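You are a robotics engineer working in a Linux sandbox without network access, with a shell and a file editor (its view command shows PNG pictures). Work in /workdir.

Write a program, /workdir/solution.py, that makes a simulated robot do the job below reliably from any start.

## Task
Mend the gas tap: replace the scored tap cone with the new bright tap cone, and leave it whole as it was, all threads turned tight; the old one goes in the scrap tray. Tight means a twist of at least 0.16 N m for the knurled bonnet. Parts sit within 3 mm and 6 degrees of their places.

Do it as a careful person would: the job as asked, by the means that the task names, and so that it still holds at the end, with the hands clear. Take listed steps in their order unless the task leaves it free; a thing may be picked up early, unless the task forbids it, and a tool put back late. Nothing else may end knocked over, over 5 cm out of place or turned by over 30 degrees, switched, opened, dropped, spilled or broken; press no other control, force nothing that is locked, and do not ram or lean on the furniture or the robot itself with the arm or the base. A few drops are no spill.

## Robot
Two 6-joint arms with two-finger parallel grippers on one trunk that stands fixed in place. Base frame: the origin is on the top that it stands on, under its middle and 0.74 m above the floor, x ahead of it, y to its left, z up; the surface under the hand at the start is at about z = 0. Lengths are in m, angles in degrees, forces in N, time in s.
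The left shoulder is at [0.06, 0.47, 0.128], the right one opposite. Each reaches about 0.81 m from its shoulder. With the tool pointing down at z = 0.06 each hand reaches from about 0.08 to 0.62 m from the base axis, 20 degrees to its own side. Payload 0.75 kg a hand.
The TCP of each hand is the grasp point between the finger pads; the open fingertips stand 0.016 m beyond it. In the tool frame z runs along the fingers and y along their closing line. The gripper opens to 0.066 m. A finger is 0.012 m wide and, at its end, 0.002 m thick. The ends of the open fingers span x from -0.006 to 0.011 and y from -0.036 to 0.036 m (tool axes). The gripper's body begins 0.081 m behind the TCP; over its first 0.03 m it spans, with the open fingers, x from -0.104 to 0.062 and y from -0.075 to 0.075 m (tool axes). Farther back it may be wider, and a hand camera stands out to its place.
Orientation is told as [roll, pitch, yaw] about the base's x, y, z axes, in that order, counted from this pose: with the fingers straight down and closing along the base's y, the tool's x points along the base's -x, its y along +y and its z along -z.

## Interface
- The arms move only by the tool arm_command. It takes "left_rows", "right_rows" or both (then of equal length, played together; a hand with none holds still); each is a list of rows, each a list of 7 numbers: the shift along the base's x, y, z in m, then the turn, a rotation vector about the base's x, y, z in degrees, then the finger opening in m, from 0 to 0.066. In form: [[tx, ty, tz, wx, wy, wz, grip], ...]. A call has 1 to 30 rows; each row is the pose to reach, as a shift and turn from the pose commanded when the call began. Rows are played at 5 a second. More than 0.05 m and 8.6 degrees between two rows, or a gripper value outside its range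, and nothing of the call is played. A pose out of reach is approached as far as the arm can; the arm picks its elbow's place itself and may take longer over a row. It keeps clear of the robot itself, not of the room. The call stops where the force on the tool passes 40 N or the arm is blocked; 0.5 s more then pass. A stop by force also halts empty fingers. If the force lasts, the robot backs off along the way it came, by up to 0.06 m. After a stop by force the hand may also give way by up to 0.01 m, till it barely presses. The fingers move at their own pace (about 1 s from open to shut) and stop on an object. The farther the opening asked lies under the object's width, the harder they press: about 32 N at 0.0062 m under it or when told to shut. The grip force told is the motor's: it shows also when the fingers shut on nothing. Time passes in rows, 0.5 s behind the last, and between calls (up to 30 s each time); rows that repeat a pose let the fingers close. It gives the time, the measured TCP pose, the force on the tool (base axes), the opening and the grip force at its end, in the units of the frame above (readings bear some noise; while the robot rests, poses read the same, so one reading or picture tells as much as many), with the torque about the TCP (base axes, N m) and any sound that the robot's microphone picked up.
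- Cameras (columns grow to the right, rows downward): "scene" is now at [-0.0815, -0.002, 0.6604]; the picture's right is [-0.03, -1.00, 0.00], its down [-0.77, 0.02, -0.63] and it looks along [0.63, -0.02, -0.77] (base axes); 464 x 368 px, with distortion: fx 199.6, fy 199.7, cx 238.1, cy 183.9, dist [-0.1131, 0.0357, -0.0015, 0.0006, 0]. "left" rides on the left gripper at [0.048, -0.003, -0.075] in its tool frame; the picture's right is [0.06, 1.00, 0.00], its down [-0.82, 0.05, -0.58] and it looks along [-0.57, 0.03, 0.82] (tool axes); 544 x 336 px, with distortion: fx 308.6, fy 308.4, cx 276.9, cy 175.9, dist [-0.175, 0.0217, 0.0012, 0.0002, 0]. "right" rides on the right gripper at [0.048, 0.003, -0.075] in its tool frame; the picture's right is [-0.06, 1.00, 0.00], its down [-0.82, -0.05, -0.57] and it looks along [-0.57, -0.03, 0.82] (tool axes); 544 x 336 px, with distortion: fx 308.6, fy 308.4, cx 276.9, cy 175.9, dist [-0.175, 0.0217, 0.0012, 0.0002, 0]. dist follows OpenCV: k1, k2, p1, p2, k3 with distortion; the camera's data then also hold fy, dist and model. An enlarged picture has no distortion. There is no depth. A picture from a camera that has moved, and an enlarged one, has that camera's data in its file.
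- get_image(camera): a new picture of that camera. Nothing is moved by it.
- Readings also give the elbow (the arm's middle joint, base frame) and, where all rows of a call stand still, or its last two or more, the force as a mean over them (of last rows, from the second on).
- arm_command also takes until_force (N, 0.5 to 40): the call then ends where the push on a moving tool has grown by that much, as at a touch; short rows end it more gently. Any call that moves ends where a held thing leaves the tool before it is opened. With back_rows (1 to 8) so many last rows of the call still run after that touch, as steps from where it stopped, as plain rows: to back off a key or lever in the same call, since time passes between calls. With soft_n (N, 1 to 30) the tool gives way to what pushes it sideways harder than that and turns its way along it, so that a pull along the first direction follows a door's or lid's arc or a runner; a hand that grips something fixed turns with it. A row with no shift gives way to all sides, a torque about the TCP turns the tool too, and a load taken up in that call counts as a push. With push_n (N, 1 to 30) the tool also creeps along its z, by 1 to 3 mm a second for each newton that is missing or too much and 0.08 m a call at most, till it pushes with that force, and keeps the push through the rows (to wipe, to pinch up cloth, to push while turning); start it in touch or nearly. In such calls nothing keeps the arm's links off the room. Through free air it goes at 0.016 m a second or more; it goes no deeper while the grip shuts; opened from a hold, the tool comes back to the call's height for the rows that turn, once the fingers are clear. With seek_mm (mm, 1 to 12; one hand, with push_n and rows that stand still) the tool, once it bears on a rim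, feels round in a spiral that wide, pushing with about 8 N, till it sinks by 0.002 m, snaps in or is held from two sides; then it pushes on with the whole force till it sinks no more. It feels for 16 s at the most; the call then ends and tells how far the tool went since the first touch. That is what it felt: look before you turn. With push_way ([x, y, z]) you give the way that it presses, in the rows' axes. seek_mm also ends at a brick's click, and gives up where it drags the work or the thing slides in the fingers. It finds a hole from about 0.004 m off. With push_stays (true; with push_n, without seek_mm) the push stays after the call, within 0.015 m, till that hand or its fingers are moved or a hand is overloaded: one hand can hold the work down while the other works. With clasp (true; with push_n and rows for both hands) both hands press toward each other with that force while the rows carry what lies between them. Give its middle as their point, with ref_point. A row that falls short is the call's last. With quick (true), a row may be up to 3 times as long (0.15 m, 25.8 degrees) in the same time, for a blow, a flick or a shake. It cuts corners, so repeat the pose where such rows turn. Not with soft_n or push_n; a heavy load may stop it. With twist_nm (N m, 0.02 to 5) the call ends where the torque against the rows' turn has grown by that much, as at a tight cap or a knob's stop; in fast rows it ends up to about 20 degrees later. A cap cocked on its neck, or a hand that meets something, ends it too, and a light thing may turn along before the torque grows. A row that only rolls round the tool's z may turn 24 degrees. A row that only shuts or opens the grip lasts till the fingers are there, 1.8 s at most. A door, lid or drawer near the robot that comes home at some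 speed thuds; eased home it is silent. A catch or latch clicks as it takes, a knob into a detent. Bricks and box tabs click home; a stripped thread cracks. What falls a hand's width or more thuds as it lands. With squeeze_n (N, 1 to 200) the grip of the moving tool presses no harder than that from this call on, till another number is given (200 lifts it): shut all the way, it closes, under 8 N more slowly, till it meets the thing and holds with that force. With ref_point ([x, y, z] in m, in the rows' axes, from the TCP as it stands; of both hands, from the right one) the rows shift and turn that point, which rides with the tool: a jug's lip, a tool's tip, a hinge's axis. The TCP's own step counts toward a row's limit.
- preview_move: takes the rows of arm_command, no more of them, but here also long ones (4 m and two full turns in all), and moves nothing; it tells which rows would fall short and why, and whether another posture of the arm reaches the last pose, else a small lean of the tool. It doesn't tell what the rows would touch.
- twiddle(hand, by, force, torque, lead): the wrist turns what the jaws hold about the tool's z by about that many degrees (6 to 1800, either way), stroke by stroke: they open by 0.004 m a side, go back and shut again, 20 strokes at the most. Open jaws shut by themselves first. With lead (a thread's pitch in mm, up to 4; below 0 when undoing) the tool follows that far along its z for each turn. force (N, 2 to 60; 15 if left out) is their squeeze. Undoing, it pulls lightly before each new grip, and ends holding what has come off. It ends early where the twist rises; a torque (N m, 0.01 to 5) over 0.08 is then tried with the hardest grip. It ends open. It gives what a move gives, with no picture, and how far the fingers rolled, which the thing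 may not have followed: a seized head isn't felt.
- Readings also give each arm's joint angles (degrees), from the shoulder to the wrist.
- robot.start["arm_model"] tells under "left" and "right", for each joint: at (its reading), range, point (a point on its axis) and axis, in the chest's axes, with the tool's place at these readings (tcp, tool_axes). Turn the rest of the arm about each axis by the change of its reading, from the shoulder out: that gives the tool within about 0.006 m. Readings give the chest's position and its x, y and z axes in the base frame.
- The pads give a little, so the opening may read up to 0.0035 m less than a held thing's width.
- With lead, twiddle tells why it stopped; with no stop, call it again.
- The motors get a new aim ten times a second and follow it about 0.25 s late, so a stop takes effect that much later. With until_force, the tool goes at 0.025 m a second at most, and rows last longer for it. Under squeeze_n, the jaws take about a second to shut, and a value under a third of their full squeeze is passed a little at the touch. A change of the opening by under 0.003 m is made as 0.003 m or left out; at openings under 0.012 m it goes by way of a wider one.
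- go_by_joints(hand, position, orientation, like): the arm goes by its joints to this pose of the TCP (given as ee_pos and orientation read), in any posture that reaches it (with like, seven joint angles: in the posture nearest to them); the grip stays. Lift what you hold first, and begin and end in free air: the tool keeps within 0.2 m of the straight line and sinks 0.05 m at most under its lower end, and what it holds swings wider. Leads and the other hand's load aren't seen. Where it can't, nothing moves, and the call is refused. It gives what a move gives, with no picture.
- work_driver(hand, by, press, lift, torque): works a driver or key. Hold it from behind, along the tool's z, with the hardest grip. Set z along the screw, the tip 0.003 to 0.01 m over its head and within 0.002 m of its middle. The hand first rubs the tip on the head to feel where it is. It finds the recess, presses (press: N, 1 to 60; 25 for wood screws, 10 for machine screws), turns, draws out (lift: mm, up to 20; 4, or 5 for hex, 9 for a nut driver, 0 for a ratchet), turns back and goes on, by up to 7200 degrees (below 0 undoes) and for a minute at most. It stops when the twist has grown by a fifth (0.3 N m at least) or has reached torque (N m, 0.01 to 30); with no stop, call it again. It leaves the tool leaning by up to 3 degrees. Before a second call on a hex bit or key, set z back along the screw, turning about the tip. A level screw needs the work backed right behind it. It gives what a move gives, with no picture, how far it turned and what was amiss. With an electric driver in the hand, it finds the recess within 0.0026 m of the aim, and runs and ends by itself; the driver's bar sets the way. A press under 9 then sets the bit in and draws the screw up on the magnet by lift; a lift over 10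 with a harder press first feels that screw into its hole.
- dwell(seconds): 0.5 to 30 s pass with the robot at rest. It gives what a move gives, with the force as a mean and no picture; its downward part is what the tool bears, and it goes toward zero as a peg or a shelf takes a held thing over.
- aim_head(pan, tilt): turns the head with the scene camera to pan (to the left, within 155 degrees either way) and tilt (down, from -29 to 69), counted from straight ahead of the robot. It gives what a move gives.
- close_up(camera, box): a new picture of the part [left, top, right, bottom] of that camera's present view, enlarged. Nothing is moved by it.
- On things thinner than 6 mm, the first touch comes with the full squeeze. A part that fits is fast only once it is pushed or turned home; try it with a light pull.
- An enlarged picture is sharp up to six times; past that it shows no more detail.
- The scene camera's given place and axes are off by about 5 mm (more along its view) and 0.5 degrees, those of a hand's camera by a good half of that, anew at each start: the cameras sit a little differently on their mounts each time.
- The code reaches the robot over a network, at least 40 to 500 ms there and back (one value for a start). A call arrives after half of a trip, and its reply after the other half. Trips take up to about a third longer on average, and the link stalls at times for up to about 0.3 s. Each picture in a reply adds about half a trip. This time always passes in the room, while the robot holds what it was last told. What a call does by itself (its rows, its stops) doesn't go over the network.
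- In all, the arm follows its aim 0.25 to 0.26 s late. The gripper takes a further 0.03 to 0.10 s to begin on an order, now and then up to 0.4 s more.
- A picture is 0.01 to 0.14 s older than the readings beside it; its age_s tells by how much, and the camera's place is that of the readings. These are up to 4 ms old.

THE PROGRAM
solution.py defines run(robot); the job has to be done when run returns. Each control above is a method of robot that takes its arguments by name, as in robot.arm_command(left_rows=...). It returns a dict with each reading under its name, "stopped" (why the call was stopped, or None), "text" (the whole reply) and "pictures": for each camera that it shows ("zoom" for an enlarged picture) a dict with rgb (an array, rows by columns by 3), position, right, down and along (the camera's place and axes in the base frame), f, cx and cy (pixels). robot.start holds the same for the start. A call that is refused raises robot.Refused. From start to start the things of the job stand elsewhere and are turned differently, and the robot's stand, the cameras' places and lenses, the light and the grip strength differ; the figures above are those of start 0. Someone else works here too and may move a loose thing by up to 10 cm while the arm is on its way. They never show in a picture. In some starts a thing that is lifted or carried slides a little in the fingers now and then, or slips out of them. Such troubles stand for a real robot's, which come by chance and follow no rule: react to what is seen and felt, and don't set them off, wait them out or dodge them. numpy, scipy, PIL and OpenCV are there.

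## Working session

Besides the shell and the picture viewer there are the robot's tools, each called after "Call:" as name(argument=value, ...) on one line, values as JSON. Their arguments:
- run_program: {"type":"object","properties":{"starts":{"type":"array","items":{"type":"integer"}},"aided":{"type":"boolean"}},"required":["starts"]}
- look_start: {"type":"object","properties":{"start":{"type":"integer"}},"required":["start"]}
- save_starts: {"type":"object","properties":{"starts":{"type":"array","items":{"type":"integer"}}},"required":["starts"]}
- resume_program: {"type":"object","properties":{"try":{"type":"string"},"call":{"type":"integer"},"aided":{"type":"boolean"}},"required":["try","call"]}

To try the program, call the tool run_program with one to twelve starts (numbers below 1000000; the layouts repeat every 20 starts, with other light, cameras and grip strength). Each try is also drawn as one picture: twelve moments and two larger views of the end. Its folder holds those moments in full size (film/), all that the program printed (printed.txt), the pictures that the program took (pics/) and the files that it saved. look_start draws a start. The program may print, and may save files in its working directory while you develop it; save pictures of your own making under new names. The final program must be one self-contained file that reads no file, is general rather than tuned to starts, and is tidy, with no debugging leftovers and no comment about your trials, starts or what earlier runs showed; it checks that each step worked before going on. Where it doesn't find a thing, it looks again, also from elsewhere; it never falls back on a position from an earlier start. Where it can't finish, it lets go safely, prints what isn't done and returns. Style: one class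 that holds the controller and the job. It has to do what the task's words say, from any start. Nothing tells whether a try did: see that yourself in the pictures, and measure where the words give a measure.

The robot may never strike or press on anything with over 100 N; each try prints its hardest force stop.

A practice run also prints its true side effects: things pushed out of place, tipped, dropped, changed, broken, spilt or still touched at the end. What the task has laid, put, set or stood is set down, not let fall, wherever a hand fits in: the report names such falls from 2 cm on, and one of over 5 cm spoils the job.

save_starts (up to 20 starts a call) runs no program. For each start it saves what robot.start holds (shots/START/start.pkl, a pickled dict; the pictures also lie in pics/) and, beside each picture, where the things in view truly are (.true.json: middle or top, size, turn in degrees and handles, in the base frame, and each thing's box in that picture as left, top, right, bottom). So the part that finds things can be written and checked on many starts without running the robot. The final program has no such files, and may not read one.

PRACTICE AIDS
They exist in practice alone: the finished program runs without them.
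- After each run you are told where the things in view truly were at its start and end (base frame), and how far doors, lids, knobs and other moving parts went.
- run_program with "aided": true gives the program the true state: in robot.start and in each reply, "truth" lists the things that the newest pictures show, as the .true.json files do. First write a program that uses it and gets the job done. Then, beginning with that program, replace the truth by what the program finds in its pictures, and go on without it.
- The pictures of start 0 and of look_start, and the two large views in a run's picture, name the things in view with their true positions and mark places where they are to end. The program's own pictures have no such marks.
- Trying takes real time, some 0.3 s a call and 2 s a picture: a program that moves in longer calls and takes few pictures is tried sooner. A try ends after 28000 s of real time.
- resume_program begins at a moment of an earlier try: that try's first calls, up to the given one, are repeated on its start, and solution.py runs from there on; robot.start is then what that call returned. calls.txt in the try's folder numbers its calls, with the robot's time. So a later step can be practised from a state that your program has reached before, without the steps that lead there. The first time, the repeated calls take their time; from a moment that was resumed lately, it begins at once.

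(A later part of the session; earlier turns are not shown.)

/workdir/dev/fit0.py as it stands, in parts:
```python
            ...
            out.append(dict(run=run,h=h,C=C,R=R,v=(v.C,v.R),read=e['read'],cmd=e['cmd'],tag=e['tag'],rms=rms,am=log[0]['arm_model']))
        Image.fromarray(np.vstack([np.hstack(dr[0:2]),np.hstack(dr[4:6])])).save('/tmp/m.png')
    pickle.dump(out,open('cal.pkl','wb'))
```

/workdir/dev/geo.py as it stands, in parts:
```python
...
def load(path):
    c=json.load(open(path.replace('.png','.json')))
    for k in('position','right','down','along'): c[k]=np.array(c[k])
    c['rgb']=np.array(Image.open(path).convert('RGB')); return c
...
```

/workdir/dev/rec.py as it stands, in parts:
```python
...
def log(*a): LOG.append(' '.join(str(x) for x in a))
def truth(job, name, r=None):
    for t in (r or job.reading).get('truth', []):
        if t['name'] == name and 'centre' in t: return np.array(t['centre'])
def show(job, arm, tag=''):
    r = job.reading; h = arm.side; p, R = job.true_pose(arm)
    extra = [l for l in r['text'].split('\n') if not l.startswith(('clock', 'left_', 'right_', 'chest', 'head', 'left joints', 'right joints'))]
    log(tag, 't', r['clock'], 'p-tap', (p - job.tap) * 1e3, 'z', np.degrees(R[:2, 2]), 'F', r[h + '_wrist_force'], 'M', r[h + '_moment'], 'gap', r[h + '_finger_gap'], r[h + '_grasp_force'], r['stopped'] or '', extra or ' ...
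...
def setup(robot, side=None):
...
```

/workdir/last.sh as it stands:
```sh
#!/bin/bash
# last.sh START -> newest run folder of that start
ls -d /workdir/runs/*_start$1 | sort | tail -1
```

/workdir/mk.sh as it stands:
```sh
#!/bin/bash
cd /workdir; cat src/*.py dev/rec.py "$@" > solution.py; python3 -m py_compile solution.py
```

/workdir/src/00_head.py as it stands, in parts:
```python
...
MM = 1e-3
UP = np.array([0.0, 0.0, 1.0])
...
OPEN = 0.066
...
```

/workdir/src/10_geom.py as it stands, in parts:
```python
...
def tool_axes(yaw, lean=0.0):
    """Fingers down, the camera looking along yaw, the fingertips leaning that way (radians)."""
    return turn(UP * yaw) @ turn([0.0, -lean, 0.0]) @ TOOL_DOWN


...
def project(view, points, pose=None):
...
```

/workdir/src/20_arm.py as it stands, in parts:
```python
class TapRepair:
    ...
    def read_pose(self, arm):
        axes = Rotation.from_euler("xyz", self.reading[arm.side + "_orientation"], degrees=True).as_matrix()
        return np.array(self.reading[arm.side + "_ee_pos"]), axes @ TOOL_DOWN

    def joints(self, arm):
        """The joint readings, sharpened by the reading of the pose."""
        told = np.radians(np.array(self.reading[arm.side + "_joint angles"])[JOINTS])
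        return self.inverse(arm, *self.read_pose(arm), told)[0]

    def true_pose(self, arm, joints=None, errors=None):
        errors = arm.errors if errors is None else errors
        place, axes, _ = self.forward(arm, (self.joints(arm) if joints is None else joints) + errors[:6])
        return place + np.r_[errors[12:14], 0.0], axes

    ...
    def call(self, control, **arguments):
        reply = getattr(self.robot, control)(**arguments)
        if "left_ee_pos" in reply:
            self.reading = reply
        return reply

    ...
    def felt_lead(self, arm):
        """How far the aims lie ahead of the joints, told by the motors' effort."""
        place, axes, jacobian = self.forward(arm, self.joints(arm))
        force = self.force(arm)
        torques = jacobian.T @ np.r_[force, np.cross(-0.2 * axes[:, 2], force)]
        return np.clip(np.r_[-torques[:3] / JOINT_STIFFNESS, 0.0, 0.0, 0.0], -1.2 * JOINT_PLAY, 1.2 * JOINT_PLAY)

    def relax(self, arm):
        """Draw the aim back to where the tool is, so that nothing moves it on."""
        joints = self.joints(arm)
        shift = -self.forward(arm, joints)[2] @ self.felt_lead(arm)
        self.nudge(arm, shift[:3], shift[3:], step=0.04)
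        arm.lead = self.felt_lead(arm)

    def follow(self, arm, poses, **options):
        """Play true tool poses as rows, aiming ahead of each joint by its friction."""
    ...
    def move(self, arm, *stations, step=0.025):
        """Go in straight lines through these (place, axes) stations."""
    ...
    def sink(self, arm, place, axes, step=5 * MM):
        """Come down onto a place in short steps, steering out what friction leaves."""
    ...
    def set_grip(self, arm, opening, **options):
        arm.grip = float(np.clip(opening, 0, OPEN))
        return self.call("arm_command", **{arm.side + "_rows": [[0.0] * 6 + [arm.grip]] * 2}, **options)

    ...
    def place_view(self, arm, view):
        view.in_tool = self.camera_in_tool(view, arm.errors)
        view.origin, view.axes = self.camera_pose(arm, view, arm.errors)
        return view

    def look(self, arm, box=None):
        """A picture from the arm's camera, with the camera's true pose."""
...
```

```bash
cd /workdir && tail -n +7 $(./last.sh 8)/log.txt | cut -c1-170 | sed 's/gap.*0\.[0-9]*  / /'
```

```text
at t 26.4 p-tap [-129.92   50.77   21.21] z [ 0.13 -0.16] F [1.9, -1.9, 2.7] M [0.12, 0.13, 0.03]  
down t 27.1 p-tap [-130.12   50.77   20.51] z [ 0.13 -0.16] F [-0.3, -0.1, 3.1] M [0.14, 0.09, 0.03]  
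down t 27.9 p-tap [-130.21   50.68   19.81] z [ 0.13 -0.16] F [0.7, -1.7, 2.3] M [0.17, 0.12, 0.01]  
down t 28.6 p-tap [-130.     50.28   18.9 ] z [ 0.19 -0.24] F [1.3, 0.0, 1.3] M [0.16, 0.12, 0.01]  
down t 29.4 p-tap [-129.99   50.38   17.71] z [ 0.19 -0.24] F [0.4, -1.8, 3.4] M [0.11, 0.13, 0.02]  
down t 30.1 p-tap [-129.88   50.09   16.71] z [ 0.19 -0.24] F [0.3, -1.1, 2.7] M [0.11, 0.12, 0.04]  
down t 30.9 p-tap [-129.88   50.19   16.61] z [ 0.19 -0.24] F [1.1, -2.8, 12.5] M [0.13, 0.21, -0.01]  
down t 31.7 p-tap [-129.88   50.19   16.61] z [ 0.19 -0.24] F [-1.2, -0.2, 13.8] M [0.18, 0.19, -0.06]  
down t 32.4 p-tap [-129.88   50.19   16.51] z [ 0.19 -0.24] F [0.4, -0.5, 17.4] M [0.19, 0.23, -0.02]  
down t 33.2 p-tap [-129.88   50.19   16.5 ] z [ 0.25 -0.32] F [-1.2, -0.6, 17.7] M [0.33, 0.25, 0.03]  
down t 33.9 p-tap [-129.98   50.19   16.5 ] z [ 0.25 -0.32] F [-2.0, 2.2, 19.5] M [0.42, 0.25, 0.03]  
down t 34.7 p-tap [-129.97   50.2    16.5 ] z [ 0.31 -0.4 ] F [-1.7, 1.9, 20.5] M [0.51, 0.2, -0.01]  
down t 35.4 p-tap [-129.97   50.2    16.5 ] z [ 0.31 -0.4 ] F [-1.4, 3.2, 22.1] M [0.57, 0.21, 0.03]  
down t 36.2 p-tap [-129.97   50.2    16.59] z [ 0.37 -0.48] F [-1.9, 3.4, 23.5] M [0.63, 0.21, 0.04]  
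down t 37.0 p-tap [-129.97   50.3    16.59] z [ 0.37 -0.48] F [-2.8, 3.8, 24.5] M [0.6, 0.23, 0.04]  
down t 37.7 p-tap [-129.96   50.31   16.58] z [ 0.43 -0.56] F [-4.1, 5.5, 26.7] M [0.64, 0.2, 0.01]  
dwell t 40.2 p-tap [-129.96   50.31   16.58] z [ 0.43 -0.56] F [-4.8, 5.8, 25.4] M [0.69, 0.22, 0.06]  
up t 41.0 p-tap [-129.96   50.31   16.58] z [ 0.43 -0.56] F [-1.9, 4.9, 24.2] M [0.61, 0.2, 0.05]  
up t 41.8 p-tap [-129.96   50.31   16.57] z [ 0.49 -0.64] F [-1.9, 3.9, 19.9] M [0.44, 0.18, 0.03]  
up t 42.5 p-tap [-129.96   50.31   16.57] z [ 0.49 -0.64] F [-2.9, 4.3, 18.0] M [0.34, 0.13, 0.06]  
up t 43.3 p-tap [-129.96   50.31   16.57] z [ 0.49 -0.64] F [-1.9, 3.7, 13.7] M [0.18, 0.06, 0.07]  
up t 44.0 p-tap [-129.96   50.31   16.67] z [ 0.49 -0.64] F [-2.5, 2.8, 10.9] M [-0.01, 0.0, 0.05]  
up t 44.8 p-tap [-129.96   50.31   16.67] z [ 0.49 -0.64] F [-1.9, 4.4, 7.5] M [-0.07, -0.06, -0.01]  
up t 45.5 p-tap [-129.96   50.31   16.68] z [ 0.43 -0.56] F [-1.8, 3.4, 3.5] M [-0.19, -0.09, 0.0]  
up t 46.3 p-tap [-130.07   50.6    16.69] z [ 0.37 -0.48] F [-0.7, 2.2, 2.5] M [-0.24, 0.0, 0.05]  
up t 47.1 p-tap [-130.6    52.19   16.71] z [ 0.16 -0.02] F [-1.7, 3.8, 0.6] M [-0.13, -0.03, 0.0]  
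up t 47.8 p-tap [-130.92   52.68   16.73] z [0.04 0.15] F [-1.3, 4.6, -0.6] M [-0.15, -0.08, -0.03]  
up t 48.6 p-tap [-131.43   53.47   16.54] z [-0.05  0.45] F [-2.3, 3.9, -0.6] M [-0.15, -0.03, 0.04]  
up t 49.3 p-tap [-131.64   53.77   16.65] z [-0.11  0.53] F [-2.5, 4.0, 0.4] M [-0.14, -0.02, 0.0]  
up t 50.1 p-tap [-132.06   54.36   17.07] z [-0.29  0.77] F [-3.0, 4.8, -0.9] M [-0.17, -0.09, 0.02]  
up t 50.8 p-tap [-132.16   54.66   17.27] z [-0.27  0.91] F [-1.3, 3.6, -2.4] M [-0.15, -0.07, 0.02]  
up t 51.6 p-tap [-132.17   54.65   17.98] z [-0.33  0.99] F [-0.5, 2.9, -1.9] M [-0.17, -0.07, 0.01]  
up t 52.4 p-tap [-132.38   55.14   18.19] z [-0.45  1.15] F [-1.4, 3.0, -2.0] M [-0.13, -0.09, 0.02]  
up t 53.1 p-tap [-132.5    56.04   18.81] z [-0.54  1.45] F [-2.1, 2.6, -3.6] M [-0.14, -0.02, 0.03]  
up t 53.9 p-tap [-132.61   56.23   19.31] z [-0.6   1.53] F [-1.1, 2.4, -2.9] M [-0.16, -0.09, 0.02]  
up t 54.6 p-tap [-132.52   56.43   19.62] z [-0.66  1.61] F [0.5, 0.9, -3.8] M [-0.2, -0.06, 0.0]  
up t 55.4 p-tap [-132.74   56.82   20.13] z [-0.78  1.77] F [-1.0, 1.1, -4.4] M [-0.16, -0.06, -0.01]  
up t 56.1 p-tap [-132.94   56.71   20.74] z [-0.84  1.86] F [-0.9, 1.1, -3.8] M [-0.14, -0.09, 0.01]  
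up t 56.9 p-tap [-132.54   56.32   21.83] z [-0.76  1.91] F [-0.3, 0.8, -4.0] M [-0.14, -0.07, 0.01]  
at t 63.9 p-tap [-130.34   50.37   25.49] z [ 0.18 -0.25] F [-0.6, 1.0, 1.8] M [-0.09, -0.03, -0.03]  
until 3 t 65.2 p-tap [-132.47   52.75   22.46] z [-0.32  0.62] F [-3.1, 4.9, -0.8] M [-0.14, -0.07, -0.03] gap 0.0205 0.0 stopped in row 4 (left hand): the force on the t
still t 66.0 p-tap [-132.68   53.04   22.57] z [-0.44  0.79] F [-1.3, 2.7, -1.2] M [-0.13, -0.07, 0.0]  
at t 72.3 p-tap [-130.54   49.16   26.2 ] z [ 0.03 -0.23] F [0.1, -0.9, 2.9] M [0.19, 0.05, 0.0]  
until 6 t 75.4 p-tap [-130.01   51.07   16.73] z [0.04 0.14] F [0.3, 1.4, 0.7] M [-0.25, -0.07, 0.03] gap 0.0205 0.0 stopped in row 13 (left hand): the force on the tool 
still t 76.2 p-tap [-131.65   53.15   16.88] z [-0.37  0.71] F [-2.0, 3.5, -0.4] M [-0.13, -0.11, -0.02]  
at t 83.6 p-tap [-129.52   49.56   20.93] z [ 0.   -0.01] F [0.1, 1.8, 1.5] M [0.15, 0.07, 0.0]  
push 2 t 86.2 p-tap [-129.68   48.68   16.62] z [ 0.13 -0.16] F [1.5, -1.2, 4.6] M [-0.04, 0.02, 0.01]  
still t 86.9 p-tap [-129.68   48.68   16.62] z [ 0.13 -0.16] F [1.8, -1.5, 3.7] M [-0.02, 0.02, -0.01]  
push 5 t 89.5 p-tap [-129.68   48.68   16.62] z [ 0.13 -0.16] F [0.6, 0.2, 7.9] M [0.08, 0.09, 0.03]  
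still t 90.2 p-tap [-129.68   48.68   16.62] z [ 0.13 -0.16] F [-0.3, 0.7, 8.2] M [0.03, 0.04, 0.03]  
push 15 t 92.8 p-tap [-129.67   48.69   16.52] z [ 0.19 -0.24] F [-0.8, 3.5, 17.3] M [0.25, 0.17, 0.03]  
still t 93.5 p-tap [-129.67   48.69   16.52] z [ 0.19 -0.24] F [-1.3, 3.2, 18.4] M [0.24, 0.19, 0.02]  
push 30 t 96.1 p-tap [-129.76   48.8    16.49] z [ 0.37 -0.48] F [-5.5, 9.9, 33.8] M [0.9, 0.27, 0.05]  
still t 96.9 p-tap [-129.76   48.8    16.49] z [ 0.37 -0.48] F [-4.4, 9.8, 34.5] M [0.92, 0.28, 0.05]  
push 2 t 99.4 p-tap [-131.62   51.87   16.65] z [-0.14  0.39] F [-2.2, 4.8, 10.7] M [0.16, 0.13, -0.05]  
still t 100.2 p-tap [-131.62   51.87   16.55] z [-0.14  0.39] F [-2.5, 5.3, 11.9] M [0.09, 0.11, -0.05]  
at t 106.4 p-tap [-131.28   51.35   29.6 ] z [-0.06  0.07] F [-0.4, 2.3, 2.0] M [0.13, 0.06, 0.01]  
relaxed t 107.2 p-tap [-130.78   51.16   29.49] z [0.08 0.05] F [-0.6, -0.3, -0.5] M [0.13, 0.12, 0.03]  
shut t 108.5 p-tap [-130.27   50.87   29.98] z [0.21 0.02] F [-0.3, 0.3, 1.0] M [0.15, 0.11, -0.01] gap 0.0 17.9  
```

```bash
cd /workdir && cat > dev/lib1.py <<'E'
def zoom(job, arm, P, half):
    v = job.look(arm) if not hasattr(arm, 'v0') else arm.v0
    arm.v0 = v; v.joints = job.joints(arm); job.place_view(arm, v)
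    u = project(v, P); c = np.clip(u, (half * 1.62, half), (544 - half * 1.62, 336 - half))
    return job.look(arm, [int(c[0] - half * 1.62), int(c[1] - half), int(c[0] + half * 1.62), int(c[1] + half)])
VIEWS = []
def keep(tag, v, job=None, arm=None):
    d = dict(vars(v), image=np.uint8(np.clip(v.image + .5, 0, 255)))
    if job: d['tool'] = job.true_pose(arm); d['tap'] = job.tap; d['truth'] = job.reading.get('truth')
    VIEWS.append((tag, d)); pickle.dump(VIEWS, open('views.pkl', 'wb'))
def grab(job, arm, P, R, tag, opening=OPEN, **k):
    arm.grip = opening
    job.move(arm, (P + 0.03 * UP, R)); job.sink(arm, P + MM * UP, R); job.relax(arm); show(job, arm, tag + ' at')
    job.set_grip(arm, 0, **k); show(job, arm, tag + ' shut')
def push(job, arm, n, rows=8, **k):
    r = job.call('arm_command', **{arm.side + '_rows': [[0] * 6 + [arm.grip]] * rows}, push_n=n, **k); arm.lead = job.felt_lead(arm); return r
def rise(job, arm, dz, tag, step=0.01):
    p, R = job.true_pose(arm)
    for i in range(int(round(dz / step))):
        job.follow(arm, [(p + (i + .5) * step * UP, R), (p + (i + 1) * step * UP, R)]); show(job, arm, tag + ' up')
def put(job, arm, P, R, tag):
    p, _ = job.true_pose(arm)
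    job.move(arm, (np.r_[P[:2], p[2]], R), (P + 0.03 * UP, R)); job.sink(arm, P + 0.005 * UP, R)
    push(job, arm, 2); show(job, arm, tag + ' down')
    job.set_grip(arm, OPEN); show(job, arm, tag + ' open')
    job.move(arm, (job.true_pose(arm)[0] + 0.06 * UP, R))
E
cat > dev/e8.py <<'E'
def experiment(robot):
    job, arm, yaw = setup(robot); R = tool_axes(yaw); T = job.tap; u = np.array([math.cos(yaw), math.sin(yaw), 0])
    grab(job, arm, T + 0.136 * UP + 0.002 * u, R, 'knob')
    rise(job, arm, 0.04, 'knob')
    put(job, arm, np.array([0.17, 0.12, 0.020]), R, 'knob')
    job.move(arm, (np.array([0.17, 0.12, 0.2]), R), (T + 0.14 * UP - 0.04 * u, R))
    keep('spindle top', zoom(job, arm, T + 0.11 * UP, 90), job, arm)
    job.move(arm, (T + 0.16 * UP, R))
    grab(job, arm, T + 0.1 * UP + 0.002 * u, R, 'bonnet')
    keep('bonnet grip', job.look(arm), job, arm)
    for i in range(4):
        r = job.call('twiddle', hand=arm.side, by=-360, force=30, lead=-1.5); show(job, arm, 'twiddle')
        log(job.reading['left_orientation'], truth(job, 'knurled bonnet', job.call('get_image', camera='left')))
        keep('bonnet after', job.look(arm), job, arm)
E
./mk.sh dev/lib1.py dev/e8.py
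```

```text
(no output)
```

Call:
run_program(starts=[8], aided=true)

```text
start 8: the program ran to its end; ended at 283 s after 57 calls; force stops 0; side effects: tap spindle is still touched; picture: runs/012_start8/film.png
truly, at the start (base frame, m): bright tap cone middle [0.444, 0.187, 0.024], turned 90.0 degrees; knurled bonnet middle [0.38, 0.05, 0.079], turned -90.0 degrees; tap knob middle [0.38, 0.05, 0.127], turned -90.0 degrees; scrap tray top [0.246, -0.146, 0.006], turned -117.0 degrees; scrap tray middle [0.246, -0.146, 0.018], turned -117.0 degrees; leaflet middle [0.632, 0.149, 0.133], turned -90.0 degrees
truly, at the end (base frame, m): bright tap cone middle [0.444, 0.187, 0.024], turned 90.0 degrees; tap spindle middle [0.381, 0.049, 0.106], turned -83.0 degrees; knurled bonnet middle [0.38, 0.05, 0.081], turned -2.0 degrees; tap knob middle [0.17, 0.122, 0.011], turned -90.0 degrees; scrap tray top [0.246, -0.146, 0.006], turned -117.0 degrees; scrap tray middle [0.246, -0.146, 0.018], turned -117.0 degrees; leaflet middle [0.632, 0.149, 0.133], turned -90.0 degrees
```

```bash
cd /workdir && tail -n +7 $(./last.sh 8)/log.txt | cut -c1-400
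```

```text
knob at t 23.8 p-tap [  1.22  -1.26 133.04] z [-0.52  0.66] F [-1.4, 0.0, -0.4] M [0.09, 0.01, 0.05] gap 0.066 0.1  
knob shut t 25.3 p-tap [  1.42  -1.35 133.44] z [-0.46  0.58] F [-6.0, 7.0, -0.1] M [-0.01, -0.04, 0.0] gap 0.0347 25.0  
knob up t 26.3 p-tap [  2.85  -3.36 140.84] z [-0.4  0.5] F [-7.1, 8.9, -3.6] M [-0.1, -0.14, 0.01] gap 0.0347 24.9  ['heard: pop']
knob up t 27.2 p-tap [  2.46  -2.57 153.43] z [-0.28  0.34] F [-5.1, 7.9, -3.7] M [-0.02, -0.1, -0.01] gap 0.0347 25.3  
knob up t 28.2 p-tap [  2.59  -2.18 163.26] z [-0.45  0.59] F [-9.0, 12.2, -5.4] M [-0.13, -0.01, 0.0] gap 0.0347 25.3  
knob up t 29.4 p-tap [  2.44  -3.08 174.28] z [-0.46  0.45] F [-9.0, 11.8, -5.5] M [-0.12, -0.07, -0.04] gap 0.0347 24.9  
knob down t 38.7 p-tap [-209.6    69.63   18.14] z [-0.05 -0.03] F [0.0, -1.9, 3.4] M [0.19, 0.01, -0.02] gap 0.0347 25.0  
knob open t 40.0 p-tap [-209.7    70.13   17.25] z [-0.03  0.11] F [0.0, 1.3, 2.7] M [0.01, 0.01, 0.02] gap 0.0656 0.1  
bonnet at t 50.4 p-tap [  1.22  -1.59 100.25] z [ 0.3  -0.12] F [0.6, 1.4, -0.1] M [-0.05, -0.07, 0.03] gap 0.0656 0.1  
bonnet shut t 51.9 p-tap [  0.3   -0.6  100.47] z [0.04 0.07] F [-4.2, 5.8, -0.5] M [0.04, -0.2, 0.04] gap 0.039 24.6  
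twiddle t 126.7 p-tap [ 1.44 -1.8  75.34] z [-0.44 -0.23] F [0.3, -0.5, 1.0] M [-0.05, 0.02, -0.01] gap 0.066 0.0  ['fingers rolled: -204.0', 'strokes: 5']
[-0.8, 0.9, 120.5] [0.38 0.05 0.08]
twiddle t 197.1 p-tap [-1.69 -4.43 53.94] z [-1.33 -1.02] F [0.1, -0.4, -0.8] M [-0.1, -0.06, 0.02] gap 0.0656 0.0  ['fingers rolled: -152.0', 'strokes: 4']
[0.4, 1.1, 121.7] [0.38 0.05 0.08]
twiddle t 222.4 p-tap [ -0.51 -12.08  58.59] z [-0.69 -1.33] F [-4.7, 5.6, 0.3] M [-0.27, -0.29, 0.07] gap 0.0364 24.9 the grip shut on nothing ['fingers rolled: -5.0', 'strokes: 1', 'stopped: the grip shut on nothing']
[-1.0, 1.4, 85.2] [0.38 0.05 0.08]
twiddle t 283.2 p-tap [  0.83 -17.29  56.96] z [-2.23 -1.89] F [5.1, -7.7, 5.0] M [0.11, 0.04, 0.01] gap 0.066 0.0  ['fingers rolled: -44.0', 'strokes: 3']
[1.1, 1.8, 103.4] [0.38 0.05 0.08]
```

```bash
cd /workdir && cat > dev/vv.py <<'E'
import pickle,sys,cv2,numpy as np
# vv.py folder cols scale [indices]
V=pickle.load(open(sys.argv[1]+'/views.pkl','rb'));cols=int(sys.argv[2]);sc=float(sys.argv[3])
idx=[int(a) for a in sys.argv[4:]] or range(len(V))
ims=[]
for i in idx:
    t,v=V[i];im=cv2.resize(v['image'][::-1,::-1,::-1],None,fx=sc,fy=sc,interpolation=cv2.INTER_AREA if sc<1 else cv2.INTER_CUBIC)
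    cv2.putText(im,f'{i} {t}',(3,14),0,0.5,(0,255,255),1);ims.append(im)
h=max(i.shape[0] for i in ims);w=max(i.shape[1] for i in ims)
W=np.zeros((h*((len(ims)+cols-1)//cols),w*cols,3),np.uint8)
for k,i in enumerate(ims): W[h*(k//cols):h*(k//cols)+i.shape[0],w*(k%cols):w*(k%cols)+i.shape[1]]=i
cv2.imwrite('/tmp/m.png',W)
for t,v in V:
    if v.get('truth'): print(t,[(x['name'],x['centre'],x['yaw']) for x in v['truth'] if 'centre' in x and x['name'] not in ('leaflet','scrap tray')])
E
python3 dev/vv.py $(./last.sh 8) 2 1 0 1 2 3
```

```text
spindle top [('bright tap cone', [0.444, 0.187, 0.024], 90.0), ('knurled bonnet', [0.38, 0.05, 0.079], -90.0), ('tap knob', [0.17, 0.122, 0.011], -90.0)]
bonnet grip [('bright tap cone', [0.444, 0.187, 0.024], 90.0), ('tap spindle', [0.38, 0.05, 0.106], -90.0), ('knurled bonnet', [0.38, 0.05, 0.079], -90.0), ('tap knob', [0.17, 0.122, 0.011], -90.0)]
bonnet after [('bright tap cone', [0.444, 0.187, 0.024], 90.0), ('tap spindle', [0.38, 0.05, 0.106], -90.0), ('knurled bonnet', [0.38, 0.05, 0.08], 113.0), ('tap knob', [0.17, 0.122, 0.011], -90.0)]
bonnet after [('bright tap cone', [0.444, 0.187, 0.024], 90.0), ('tap spindle', [0.38, 0.05, 0.106], -90.0), ('knurled bonnet', [0.38, 0.05, 0.081], -93.0), ('tap knob', [0.17, 0.122, 0.011], -90.0)]
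bonnet after [('bright tap cone', [0.444, 0.187, 0.024], 90.0), ('tap spindle', [0.38, 0.051, 0.106], -78.0), ('knurled bonnet', [0.38, 0.05, 0.081], -75.0), ('tap knob', [0.17, 0.122, 0.011], -90.0)]
bonnet after [('bright tap cone', [0.444, 0.187, 0.024], 90.0), ('tap spindle', [0.381, 0.049, 0.106], -83.0), ('knurled bonnet', [0.38, 0.05, 0.081], -2.0), ('tap knob', [0.17, 0.122, 0.011], -90.0)]
```

View /tmp/m.png

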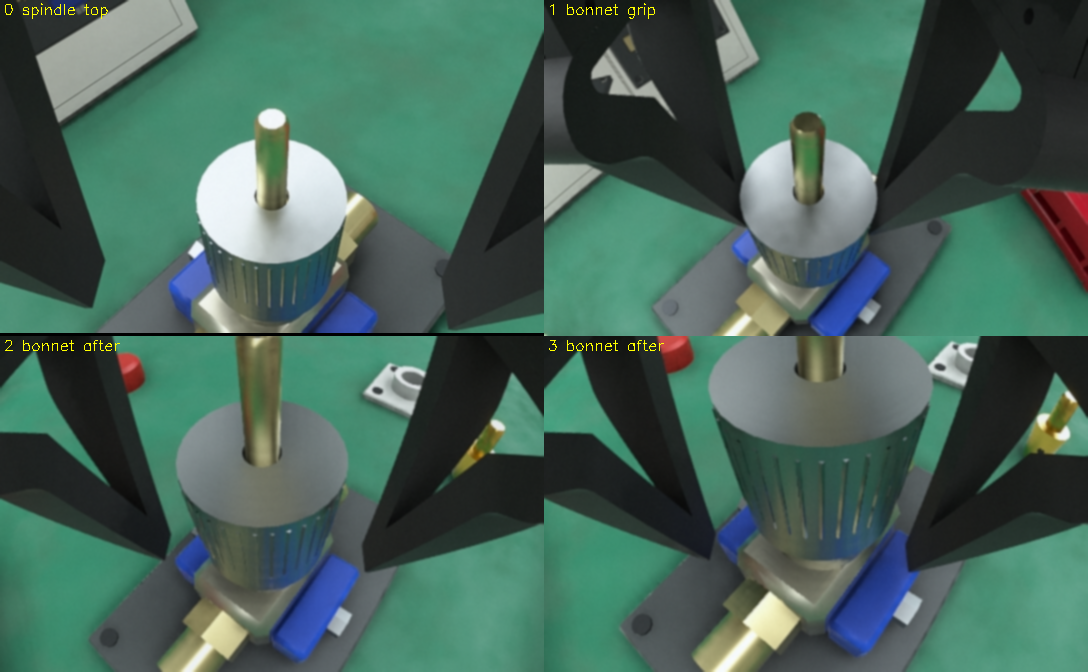

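```bash
cd /workdir && cat > dev/lay.py <<'E'
import json,pickle,glob,numpy as np
L={}
for s in range(20):
    th={}
    for f in glob.glob(f'shots/{s}/pics/*.true.json'):
        for t in json.load(open(f))['things']:
            if 'centre' in t: th[t['name']]=t
    L[s]=th
if __name__=='__main__':
  for s,th in L.items():
    g=lambda n:(np.round(th[n]['centre'][:2],3).tolist(),th[n]['yaw']) if n in th else None
    print(s,'tap',g('tap knob'),'cone',g('bright tap cone'),'tray',g('scrap tray'),'leaf',g('leaflet'))
  print(L[0]['leaflet'])
E
python3 dev/lay.py
```

```text
0 tap ([0.33, 0.05], -90.0) cone ([0.42, 0.033], -86.0) tray ([0.313, -0.21], -57.0) leaf ([0.564, 0.106], -92.0)
1 tap ([0.38, -0.1], -90.0) cone ([0.51, -0.07], -59.0) tray ([0.401, -0.329], -80.0) leaf ([0.663, -0.11], -87.0)
2 tap ([0.28, -0.05], -90.0) cone ([0.312, 0.092], 94.0) tray ([0.317, -0.316], -85.0) leaf ([0.536, -0.022], -82.0)
3 tap ([0.38, -0.05], -90.0) cone ([0.373, 0.054], 85.0) tray ([0.288, -0.277], -57.0) leaf ([0.576, -0.103], -88.0)
4 tap ([0.38, -0.05], -90.0) cone ([0.366, 0.054], 105.0) tray ([0.392, -0.272], -106.0) leaf ([0.631, -0.125], -102.0)
5 tap ([0.28, 0.05], -90.0) cone ([0.153, 0.115], -49.0) tray ([0.368, -0.211], -90.0) leaf ([0.46, 0.15], -94.0)
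6 tap ([0.28, 0.05], -90.0) cone ([0.386, 0.105], 70.0) tray ([0.15, -0.174], -99.0) leaf ([0.547, -0.077], -96.0)
7 tap ([0.33, 0.1], -90.0) cone ([0.237, 0.211], 154.0) tray ([0.2, -0.01], -74.0) leaf ([0.542, 0.187], -106.0)
8 tap ([0.38, 0.05], -90.0) cone ([0.444, 0.187], 90.0) tray ([0.246, -0.146], -117.0) leaf ([0.632, 0.149], -90.0)
9 tap ([0.33, 0.0], -90.0) cone ([0.212, 0.16], 60.0) tray ([0.316, -0.194], -97.0) leaf ([0.605, 0.013], -92.0)
10 tap ([0.33, 0.0], -90.0) cone ([0.235, 0.088], -87.0) tray ([0.303, -0.182], -104.0) leaf ([0.587, 0.095], -75.0)
11 tap ([0.33, 0.1], -90.0) cone ([0.3, 0.213], -4.0) tray ([0.191, -0.118], -102.0) leaf ([0.57, 0.077], -77.0)
12 tap ([0.38, -0.05], -90.0) cone ([0.396, 0.056], 7.0) tray ([0.271, -0.241], -112.0) leaf ([0.63, -0.082], -104.0)
13 tap ([0.38, -0.1], -90.0) cone ([0.246, 0.016], -70.0) tray ([0.261, -0.305], -124.0) leaf ([0.617, -0.195], -73.0)
14 tap ([0.38, -0.1], -90.0) cone ([0.228, -0.079], -78.0) tray ([0.324, -0.295], -108.0) leaf ([0.661, 0.016], -80.0)
15 tap ([0.33, -0.05], -90.0) cone ([0.371, 0.213], -53.0) tray ([0.203, -0.16], -73.0) leaf ([0.565, 0.013], -73.0)
16 tap ([0.33, -0.05], -90.0) cone ([0.285, 0.074], -163.0) tray ([0.302, -0.336], -103.0) leaf ([0.552, -0.076], -90.0)
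17 tap ([0.33, 0.1], -90.0) cone ([0.297, 0.205], -77.0) tray ([0.279, -0.177], -101.0) leaf ([0.568, 0.002], -79.0)
18 tap ([0.38, 0.05], -90.0) cone ([0.445, 0.34], -137.0) tray ([0.434, -0.228], -88.0) leaf ([0.636, 0.05], -84.0)
19 tap ([0.28, -0.05], -90.0) cone ([0.384, 0.11], 26.0) tray ([0.183, -0.295], -125.0) leaf ([0.548, 0.068], -101.0)
{'name': 'leaflet', 'centre': [0.564, 0.106, 0.133], 'size': [0.42, 0.193, 0.265], 'yaw': -92.0, 'tilt': 0, 'foot_top_z': [0.0, 0.265], 'box': [68, 154, 411, 394]}
```

```bash
cd /workdir && python3 -c "
import pickle
st=pickle.load(open('shots/0/start.pkl','rb'));print(st['arm_model']['left']['range'],st['arm_model']['left']['axis'])"
cat > dev/e9.py <<'E'
def roll(job, arm, deg, dz=0.0, step=8.5, **k):
    z = -job.read_pose(arm)[1][:, 2]
    n = math.ceil(abs(deg) / step)
    rows = [np.r_[UP * dz * i / n, z * deg * i / n, arm.grip].tolist() for i in range(1, n + 1)]
    return job.call('arm_command', **{arm.side + '_rows': rows}, **k)
def tr(job, arm):
    r = job.call('get_image', camera=arm.side)
    log('   j', r[arm.side + '_joint angles'][-1], [(x['name'][-6:], x['centre'][2], x['yaw']) for x in r['truth'] if 'centre' in x and x['name'] not in ('leaflet', 'scrap tray', 'bright tap cone', 'tap knob')])
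def experiment(robot):
    job, arm, yaw = setup(robot); R = tool_axes(yaw); T = job.tap; u = np.array([math.cos(yaw), math.sin(yaw), 0])
    grab(job, arm, T + 0.138 * UP + 0.002 * u, R, 'knob')
    rise(job, arm, 0.04, 'knob')
    put(job, arm, np.array([0.17, 0.12, 0.020]), R, 'knob')
    R1 = tool_axes(yaw - 2.8); u1 = -R1[:, 0]
    job.move(arm, (np.array([0.17, 0.12, 0.2]), R), (T + 0.17 * UP, R1))
    grab(job, arm, T + 0.1 * UP + 0.002 * u1, R1, 'bonnet'); tr(job, arm)
    for i in range(8):
        roll(job, arm, 5 if i == 0 else 45); show(job, arm, 'roll')
    tr(job, arm)
    job.set_grip(arm, 0.052); show(job, arm, 'open')
    roll(job, arm, -160); roll(job, arm, -160); show(job, arm, 'back')
    job.set_grip(arm, 0); show(job, arm, 'shut')
    for i in range(6):
        roll(job, arm, 45, 0.001); show(job, arm, 'roll')
    tr(job, arm)
    rise(job, arm, 0.05, 'bonnet'); tr(job, arm)
    keep('bonnet held', job.look(arm), job, arm)
E
./mk.sh dev/lib1.py dev/e9.py
```

```text
[[-175.0, 175.0], [-104.0, 70.0], [0.0, 0.0], [2.0, 178.0], [-175.0, 175.0], [-105.0, 126.0], [-175.0, 175.0]] [[0.0, 0.0, -1.0], [0.8648, 0.5021, 0.0], [0.0, 0.0, 0.0], [0.8648, 0.5021, 0.0], [-0.4757, 0.8195, -0.3196], [0.8648, 0.5021, 0.0002], [0.006, -0.0106, 0.9999]]
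```

Call:
run_program(starts=[8], aided=true)

```text
start 8: the program ran to its end; ended at 56 s after 42 calls; force stops 0; side effects: tap bonnet is still touched; picture: runs/013_start8/film.png
truly, at the start (base frame, m): bright tap cone middle [0.444, 0.187, 0.024], turned 90.0 degrees; knurled bonnet middle [0.38, 0.05, 0.079], turned -90.0 degrees; tap knob middle [0.38, 0.05, 0.127], turned -90.0 degrees; scrap tray top [0.246, -0.146, 0.006], turned -117.0 degrees; scrap tray middle [0.246, -0.146, 0.018], turned -117.0 degrees; leaflet middle [0.632, 0.149, 0.133], turned -90.0 degrees
truly, at the end (base frame, m): bright tap cone middle [0.444, 0.187, 0.024], turned 90.0 degrees; tap spindle middle [0.38, 0.05, 0.106], turned -90.0 degrees; knurled bonnet middle [0.38, 0.05, 0.079], turned -90.0 degrees; tap knob middle [0.169, 0.124, 0.011], turned -90.0 degrees; scrap tray top [0.246, -0.146, 0.006], turned -117.0 degrees; scrap tray middle [0.246, -0.146, 0.018], turned -117.0 degrees; leaflet middle [0.632, 0.149, 0.133], turned -90.0 degrees
olution.py", line 528, in run
    try: experiment(rec)
         ~~~~~~~~~~^^^^^
  File "solution.py", line 589, in experiment
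    grab(job, arm, T + 0.1 * UP + 0.002 * u1, R1, 'bonnet'); tr(job, arm)
                                                             ~~^^^^^^^^^^
  File "solution.py", line 581, in tr
    log('   j', r[arm.side + '_joint angles'][-1], [(x['name'][-6:], x['centre'][2], x['yaw']) for x in r['truth'] if 'centre' in x and x['name'] not in ('leaflet', 'scrap tray', 'bright tap cone', 'tap knob')])
                ~^^^^^^^^^^^^^^^^^^^^^^^^^^^^
KeyError: 'left_joint angles'
```

```bash
cd /workdir && tail -n +15 $(./last.sh 8)/log.txt | cut -c1-250
```

```text
bonnet at t 54.4 p-tap [ -1.44   1.44 101.46] z [-0.19  0.26] F [1.1, 0.0, -0.7] M [-0.02, 0.05, -0.03] gap 0.066 0.0  
bonnet shut t 56.3 p-tap [ -1.34   1.65 101.54] z [0.01 0.37] F [2.8, -3.5, -0.7] M [0.38, -0.13, -0.03] gap 0.0393 25.0  
Traceback (most recent call last):
  File "solution.py", line 528, in run
    try: experiment(rec)
         ~~~~~~~~~~^^^^^
  File "solution.py", line 589, in experiment
    grab(job, arm, T + 0.1 * UP + 0.002 * u1, R1, 'bonnet'); tr(job, arm)
                                                             ~~^^^^^^^^^^
  File "solution.py", line 581, in tr
    log('   j', r[arm.side + '_joint angles'][-1], [(x['name'][-6:], x['centre'][2], x['yaw']) for x in r['truth'] if 'centre' in x and x['name'] not in ('leaflet', 'scrap tray', 'bright tap cone', 'tap knob')])
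                ~^^^^^^^^^^^^^^^^^^^^^^^^^^^^
KeyError: 'left_joint angles'
```

```bash
cd /workdir && sed -i "s/log('   j', r\[arm.side + '_joint angles'\]\[-1\]/log('   j', job.reading[arm.side + '_joint angles'][-1]/" dev/e9.py && ./mk.sh dev/lib1.py dev/e9.py; cat start0/pics/000_left.json
```

```text
{"position": [0.2207, 0.1091, 0.3765], "right": [-0.0613, 0.9981, 0.0116], "down": [0.8195, 0.0437, 0.5715], "along": [0.5699, 0.0446, -0.8205], "f": 308.6, "cx": 276.9, "cy": 175.9, "fy": 308.4, "dist": [-0.175, 0.0217, 0.0012, 0.0002, 0], "model": "radial", "age_s": 0.105}
```

Call:
run_program(starts=[8], aided=true)

```text
start 8: the program ran to its end; ended at 95 s after 65 calls; force stops 0; side effects: none; picture: runs/014_start8/film.png
truly, at the start (base frame, m): bright tap cone middle [0.444, 0.187, 0.024], turned 90.0 degrees; knurled bonnet middle [0.38, 0.05, 0.079], turned -90.0 degrees; tap knob middle [0.38, 0.05, 0.127], turned -90.0 degrees; scrap tray top [0.246, -0.146, 0.006], turned -117.0 degrees; scrap tray middle [0.246, -0.146, 0.018], turned -117.0 degrees; leaflet middle [0.632, 0.149, 0.133], turned -90.0 degrees
truly, at the end (base frame, m): bright tap cone middle [0.444, 0.187, 0.024], turned 90.0 degrees; tap spindle middle [0.38, 0.049, 0.106], turned -72.0 degrees; knurled bonnet middle [0.38, 0.05, 0.081], turned 23.0 degrees; tap knob middle [0.17, 0.124, 0.011], turned -90.0 degrees; scrap tray top [0.246, -0.146, 0.006], turned -117.0 degrees; scrap tray middle [0.246, -0.146, 0.018], turned -117.0 degrees; leaflet middle [0.632, 0.149, 0.133], turned -90.0 degrees
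 line 528, in run
    try: experiment(rec)
         ~~~~~~~~~~^^^^^
  File "solution.py", line 599, in experiment
    rise(job, arm, 0.05, 'bonnet'); tr(job, arm)
    ~~~~^^^^^^^^^^^^^^^^^^^^^^^^^^
  File "solution.py", line 567, in rise
    job.follow(arm, [(p + (i + .5) * step * UP, R), (p + (i + 1) * step * UP, R)]); show(job, arm, tag + ' up')
    ~~~~~~~~~~^^^^^^^^^^^^^^^^^^^^^^^^^^^^^^^^^^^^^^^^^^^^^^^^^^^^^^^^^^^^^^^^^^^^
  File "solution.py", line 332, in follow
    raise RuntimeError(f"a place is out of the {arm.side} arm's reach")
RuntimeError: a place is out of the left arm's reach
```

```bash
cd /workdir && tail -n +15 $(./last.sh 8)/log.txt | cut -c1-250
```

```text
bonnet at t 54.2 p-tap [-1.47  2.12 97.27] z [-0.13  0.43] F [2.7, -3.8, -1.4] M [-0.08, -0.08, 0.0] gap 0.0657 0.2  
bonnet shut t 55.6 p-tap [-2.97  2.22 97.59] z [-0.38  0.6 ] F [-4.4, 6.5, -4.9] M [-0.32, -0.06, -0.02] gap 0.0393 25.2  
   j -161.5 [('pindle', 0.106, -90.0), ('bonnet', 0.079, -90.0)]
roll t 56.4 p-tap [-3.07  2.02 97.59] z [-0.38  0.54] F [-0.5, -1.9, 0.6] M [0.02, 0.14, -0.35] gap 0.0393 24.5  
roll t 58.2 p-tap [-4.12 -0.24 98.48] z [0.05 1.78] F [-6.5, 7.1, -7.6] M [-0.52, -0.09, -0.06] gap 0.0396 25.2  
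roll t 59.9 p-tap [-2.78 -2.27 99.08] z [1.33 2.72] F [-1.8, 0.1, -9.2] M [-0.42, -0.05, -0.08] gap 0.0394 25.1  
roll t 61.7 p-tap [ -0.98  -1.06 101.07] z [1.56 3.54] F [-1.5, 1.2, -10.9] M [-0.36, 0.15, -0.04] gap 0.0396 25.5  
roll t 63.6 p-tap [ -3.     0.61 101.94] z [1.06 4.49] F [-3.3, 4.9, -8.5] M [-0.75, 0.35, -0.08] gap 0.0389 24.6  
roll t 65.4 p-tap [ -3.16  -0.86 102.12] z [1.52 5.36] F [-4.6, 4.8, -10.7] M [-0.43, -0.02, -0.08] gap 0.039 25.1  
roll t 67.2 p-tap [ -1.73  -1.95 103.51] z [1.89 6.33] F [-3.8, 4.7, -10.1] M [-0.51, -0.32, -0.11] gap 0.0384 25.4  
roll t 68.9 p-tap [ -1.24  -1.05 104.71] z [1.88 6.62] F [2.9, -2.1, -1.9] M [-0.38, 0.44, -0.06] gap 0.0385 24.8  
   j 159.7 [('pindle', 0.106, -90.0), ('bonnet', 0.081, -150.0)]
open t 70.1 p-tap [ -1.36   2.44 105.13] z [1.8 7.7] F [0.7, 1.0, 0.4] M [0.02, 0.02, -0.02] gap 0.0525 0.1  
back t 78.9 p-tap [ -0.7    1.54 111.15] z [-1.47 10.82] F [-8.8, 13.0, -2.4] M [-0.18, -0.07, -0.02] gap 0.0525 0.1  
shut t 80.2 p-tap [ -3.27  -0.46 110.57] z [-1.59 10.85] F [2.8, -6.9, 9.6] M [-0.07, 0.35, 0.03] gap 0.0396 24.6  
roll t 82.1 p-tap [ -3.63  -3.14 111.24] z [-1.13 10.8 ] F [-5.3, 5.3, -4.8] M [-0.09, 0.05, -0.11] gap 0.039 23.6  
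roll t 83.9 p-tap [ -1.89  -4.55 111.83] z [-0.9  10.93] F [-4.0, 3.1, -6.2] M [-0.37, -0.13, -0.15] gap 0.0383 22.2  
roll t 86.2 p-tap [ -0.48  -2.68 114.77] z [-1.25 11.18] F [1.8, -1.9, 1.0] M [-0.35, 0.2, -0.05] gap 0.0365 23.9  
roll t 87.8 p-tap [ -8.13  -5.18 117.06] z [-2.02 11.27] F [-9.7, 12.6, -5.6] M [-0.23, 0.0, 0.05] gap 0.0206 25.1 stopped in row 5 (left hand): the held thing left the tool; the commanded pose is now the measured one ['stopped in row 5 (left hand): 
roll t 89.6 p-tap [ -7.62  -2.48 121.33] z [-1.45 12.49] F [-11.1, 17.0, -1.0] M [-0.25, 0.05, -0.03] gap 0.0043 25.2  
roll t 92.0 p-tap [ -7.56  -4.96 123.44] z [-0.26 13.  ] F [-8.8, 12.0, -3.1] M [-0.18, -0.05, -0.04] gap 0.0 17.7 stopped in row 6 (left hand): the held thing left the tool; the commanded pose is now the measured one ['stopped in row 6 (left hand): 
   j 91.2 [('pindle', 0.107, -73.0), ('bonnet', 0.081, 23.0)]
bonnet up t 93.1 p-tap [ -7.55  -6.21 121.05] z [-0.95 13.8 ] F [-8.2, 12.4, -2.8] M [-0.14, -0.03, -0.03] gap 0.0 17.1  
bonnet up t 94.0 p-tap [ -7.77  -5.04 133.56] z [-0.83 13.86] F [-1.5, 1.4, 0.8] M [0.05, 0.06, -0.01] gap 0.0 17.3  
bonnet up t 95.0 p-tap [ -7.36  -4.92 142.31] z [-0.77 14.  ] F [-3.3, 4.5, 0.6] M [-0.18, -0.09, -0.03] gap 0.0 17.4  
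Traceback (most recent call last):
  File "solution.py", line 528, in run
    try: experiment(rec)
         ~~~~~~~~~~^^^^^
  File "solution.py", line 599, in experiment
    rise(job, arm, 0.05, 'bonnet'); tr(job, arm)
    ~~~~^^^^^^^^^^^^^^^^^^^^^^^^^^
  File "solution.py", line 567, in rise
    job.follow(arm, [(p + (i + .5) * step * UP, R), (p + (i + 1) * step * UP, R)]); show(job, arm, tag + ' up')
    ~~~~~~~~~~^^^^^^^^^^^^^^^^^^^^^^^^^^^^^^^^^^^^^^^^^^^^^^^^^^^^^^^^^^^^^^^^^^^^
  File "solution.py", line 332, in follow
    raise RuntimeError(f"a place is out of the {arm.side} arm's reach")
RuntimeError: a place is out of the left arm's reach
```

```bash
cd /workdir && python3 - <<'E'
import pickle,glob
seen=set()
for f in sorted(glob.glob('runs/*/calls.pkl')):
    for n,k,r in pickle.load(open(f,'rb')):
        if r.get('stopped'):
            t=r['stopped']
            if t[18:] not in seen: seen.add(t[18:]); print(n,{a:b for a,b in k.items() if 'rows' not in a},t)
L=pickle.load(open('runs/011_start8/calls.pkl','rb'))
for n,k,r in L:
    if k.get('push_n')==5: print(r['text']); print(r.keys())
for s in range(0,20,3):
    st=pickle.load(open(f'shots/{s}/start.pkl','rb')); print(st['left_ee_pos'],st['left_orientation'],st['right_ee_pos'],st['right_orientation'])
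E
```

```text
arm_command {'until_force': 3} stopped in row 4 (left hand): the force on the tool changed by as much as was asked; the commanded pose now lies on the row's line, as far along as the tool got
arm_command {'until_force': 6} stopped in row 13 (left hand): the force on the tool changed by as much as was asked; the commanded pose now lies on the row's line, as far along as the tool got
twiddle {'hand': 'left', 'by': -360, 'force': 30, 'lead': -1.5} the grip shut on nothing
arm_command {} stopped in row 5 (left hand): the held thing left the tool; the commanded pose is now the measured one
clock: 89.5
left_ee_pos: [0.2498, 0.0923, 0.016]
left_orientation: [0.8, -1.3, -55.3]
left_wrist_force: [0.6, 0.2, 7.9]
left_mean force: [0.12, 0.4, 7.31]
left_moment: [0.08, 0.09, 0.03]
left_finger_gap: 0.0205
left_grasp_force: 0.1
left_joint angles: [63.8, 22.4, 0.0, 101.4, -1.2, 55.1, 9.0]
left_elbow: [0.1348, 0.3181, 0.3831]
right_ee_pos: [0.2158, -0.3057, 0.2676]
right_orientation: [0.7, -0.1, 0.0]
right_wrist_force: [1.1, -0.4, -0.1]
right_mean force: [0.15, 0.15, 0.15]
right_moment: [-0.03, 0.02, -0.01]
right_finger_gap: 0.066
right_grasp_force: 0.1
right_joint angles: [46.1, -24.9, 0.0, 106.8, 0.5, 97.5, 46.1]
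right_elbow: [0.01, -0.5221, 0.4248]
left joints allow a turn about the tool's z of: [180.0, -160.0]
chest position: [0.0001, 0.0, 0.1279]
chest axes: [[1.0, 0.0, 0.0001], [0.0, 1.0, 0.0], [-0.0001, 0.0, 1.0]]
head pan, tilt: [-1.6, 60.1]
dict_keys(['stopped', 'text', 'clock', 'left_ee_pos', 'left_orientation', 'left_wrist_force', 'left_mean force', 'left_moment', 'left_finger_gap', 'left_grasp_force', 'left_joint angles', 'left_elbow', 'right_ee_pos', 'right_orientation', 'right_wrist_force', 'right_mean force', 'right_moment', 'right_finger_gap', 'right_grasp_force', 'right_joint angles', 'right_elbow', "left joints allow a turn about the tool's z of", 'chest position', 'chest axes', 'head pan, tilt', 'truth', 'pictures'])
[0.2677, 0.1123, 0.3002] [0.6, 0.3, 0.0] [0.3406, -0.0976, 0.2616] [-0.6, 0.5, 0.1]
[0.279, 0.0807, 0.3015] [0.7, 0.4, 0.0] [0.3013, -0.1855, 0.2636] [-0.3, 0.5, 0.2]
[0.3455, 0.2362, 0.2639] [0.4, 0.4, -0.1] [0.347, -0.0741, 0.2619] [-0.6, 0.4, 0.1]
[0.3152, 0.1635, 0.2627] [0.5, 0.4, 0.0] [0.3278, -0.1338, 0.2625] [-0.5, 0.3, 0.1]
[0.3439, 0.0871, 0.2622] [0.6, 0.4, 0.0] [0.3023, -0.1848, 0.2933] [-0.4, 0.4, 0.1]
[0.3351, 0.1163, 0.2629] [0.6, 0.4, 0.0] [0.2961, -0.1941, 0.2636] [-0.3, 0.5, 0.2]
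[0.3114, 0.1696, 0.2632] [0.4, 0.4, 0.0] [0.2845, -0.0592, 0.2884] [-0.6, 0.3, 0.1]
```

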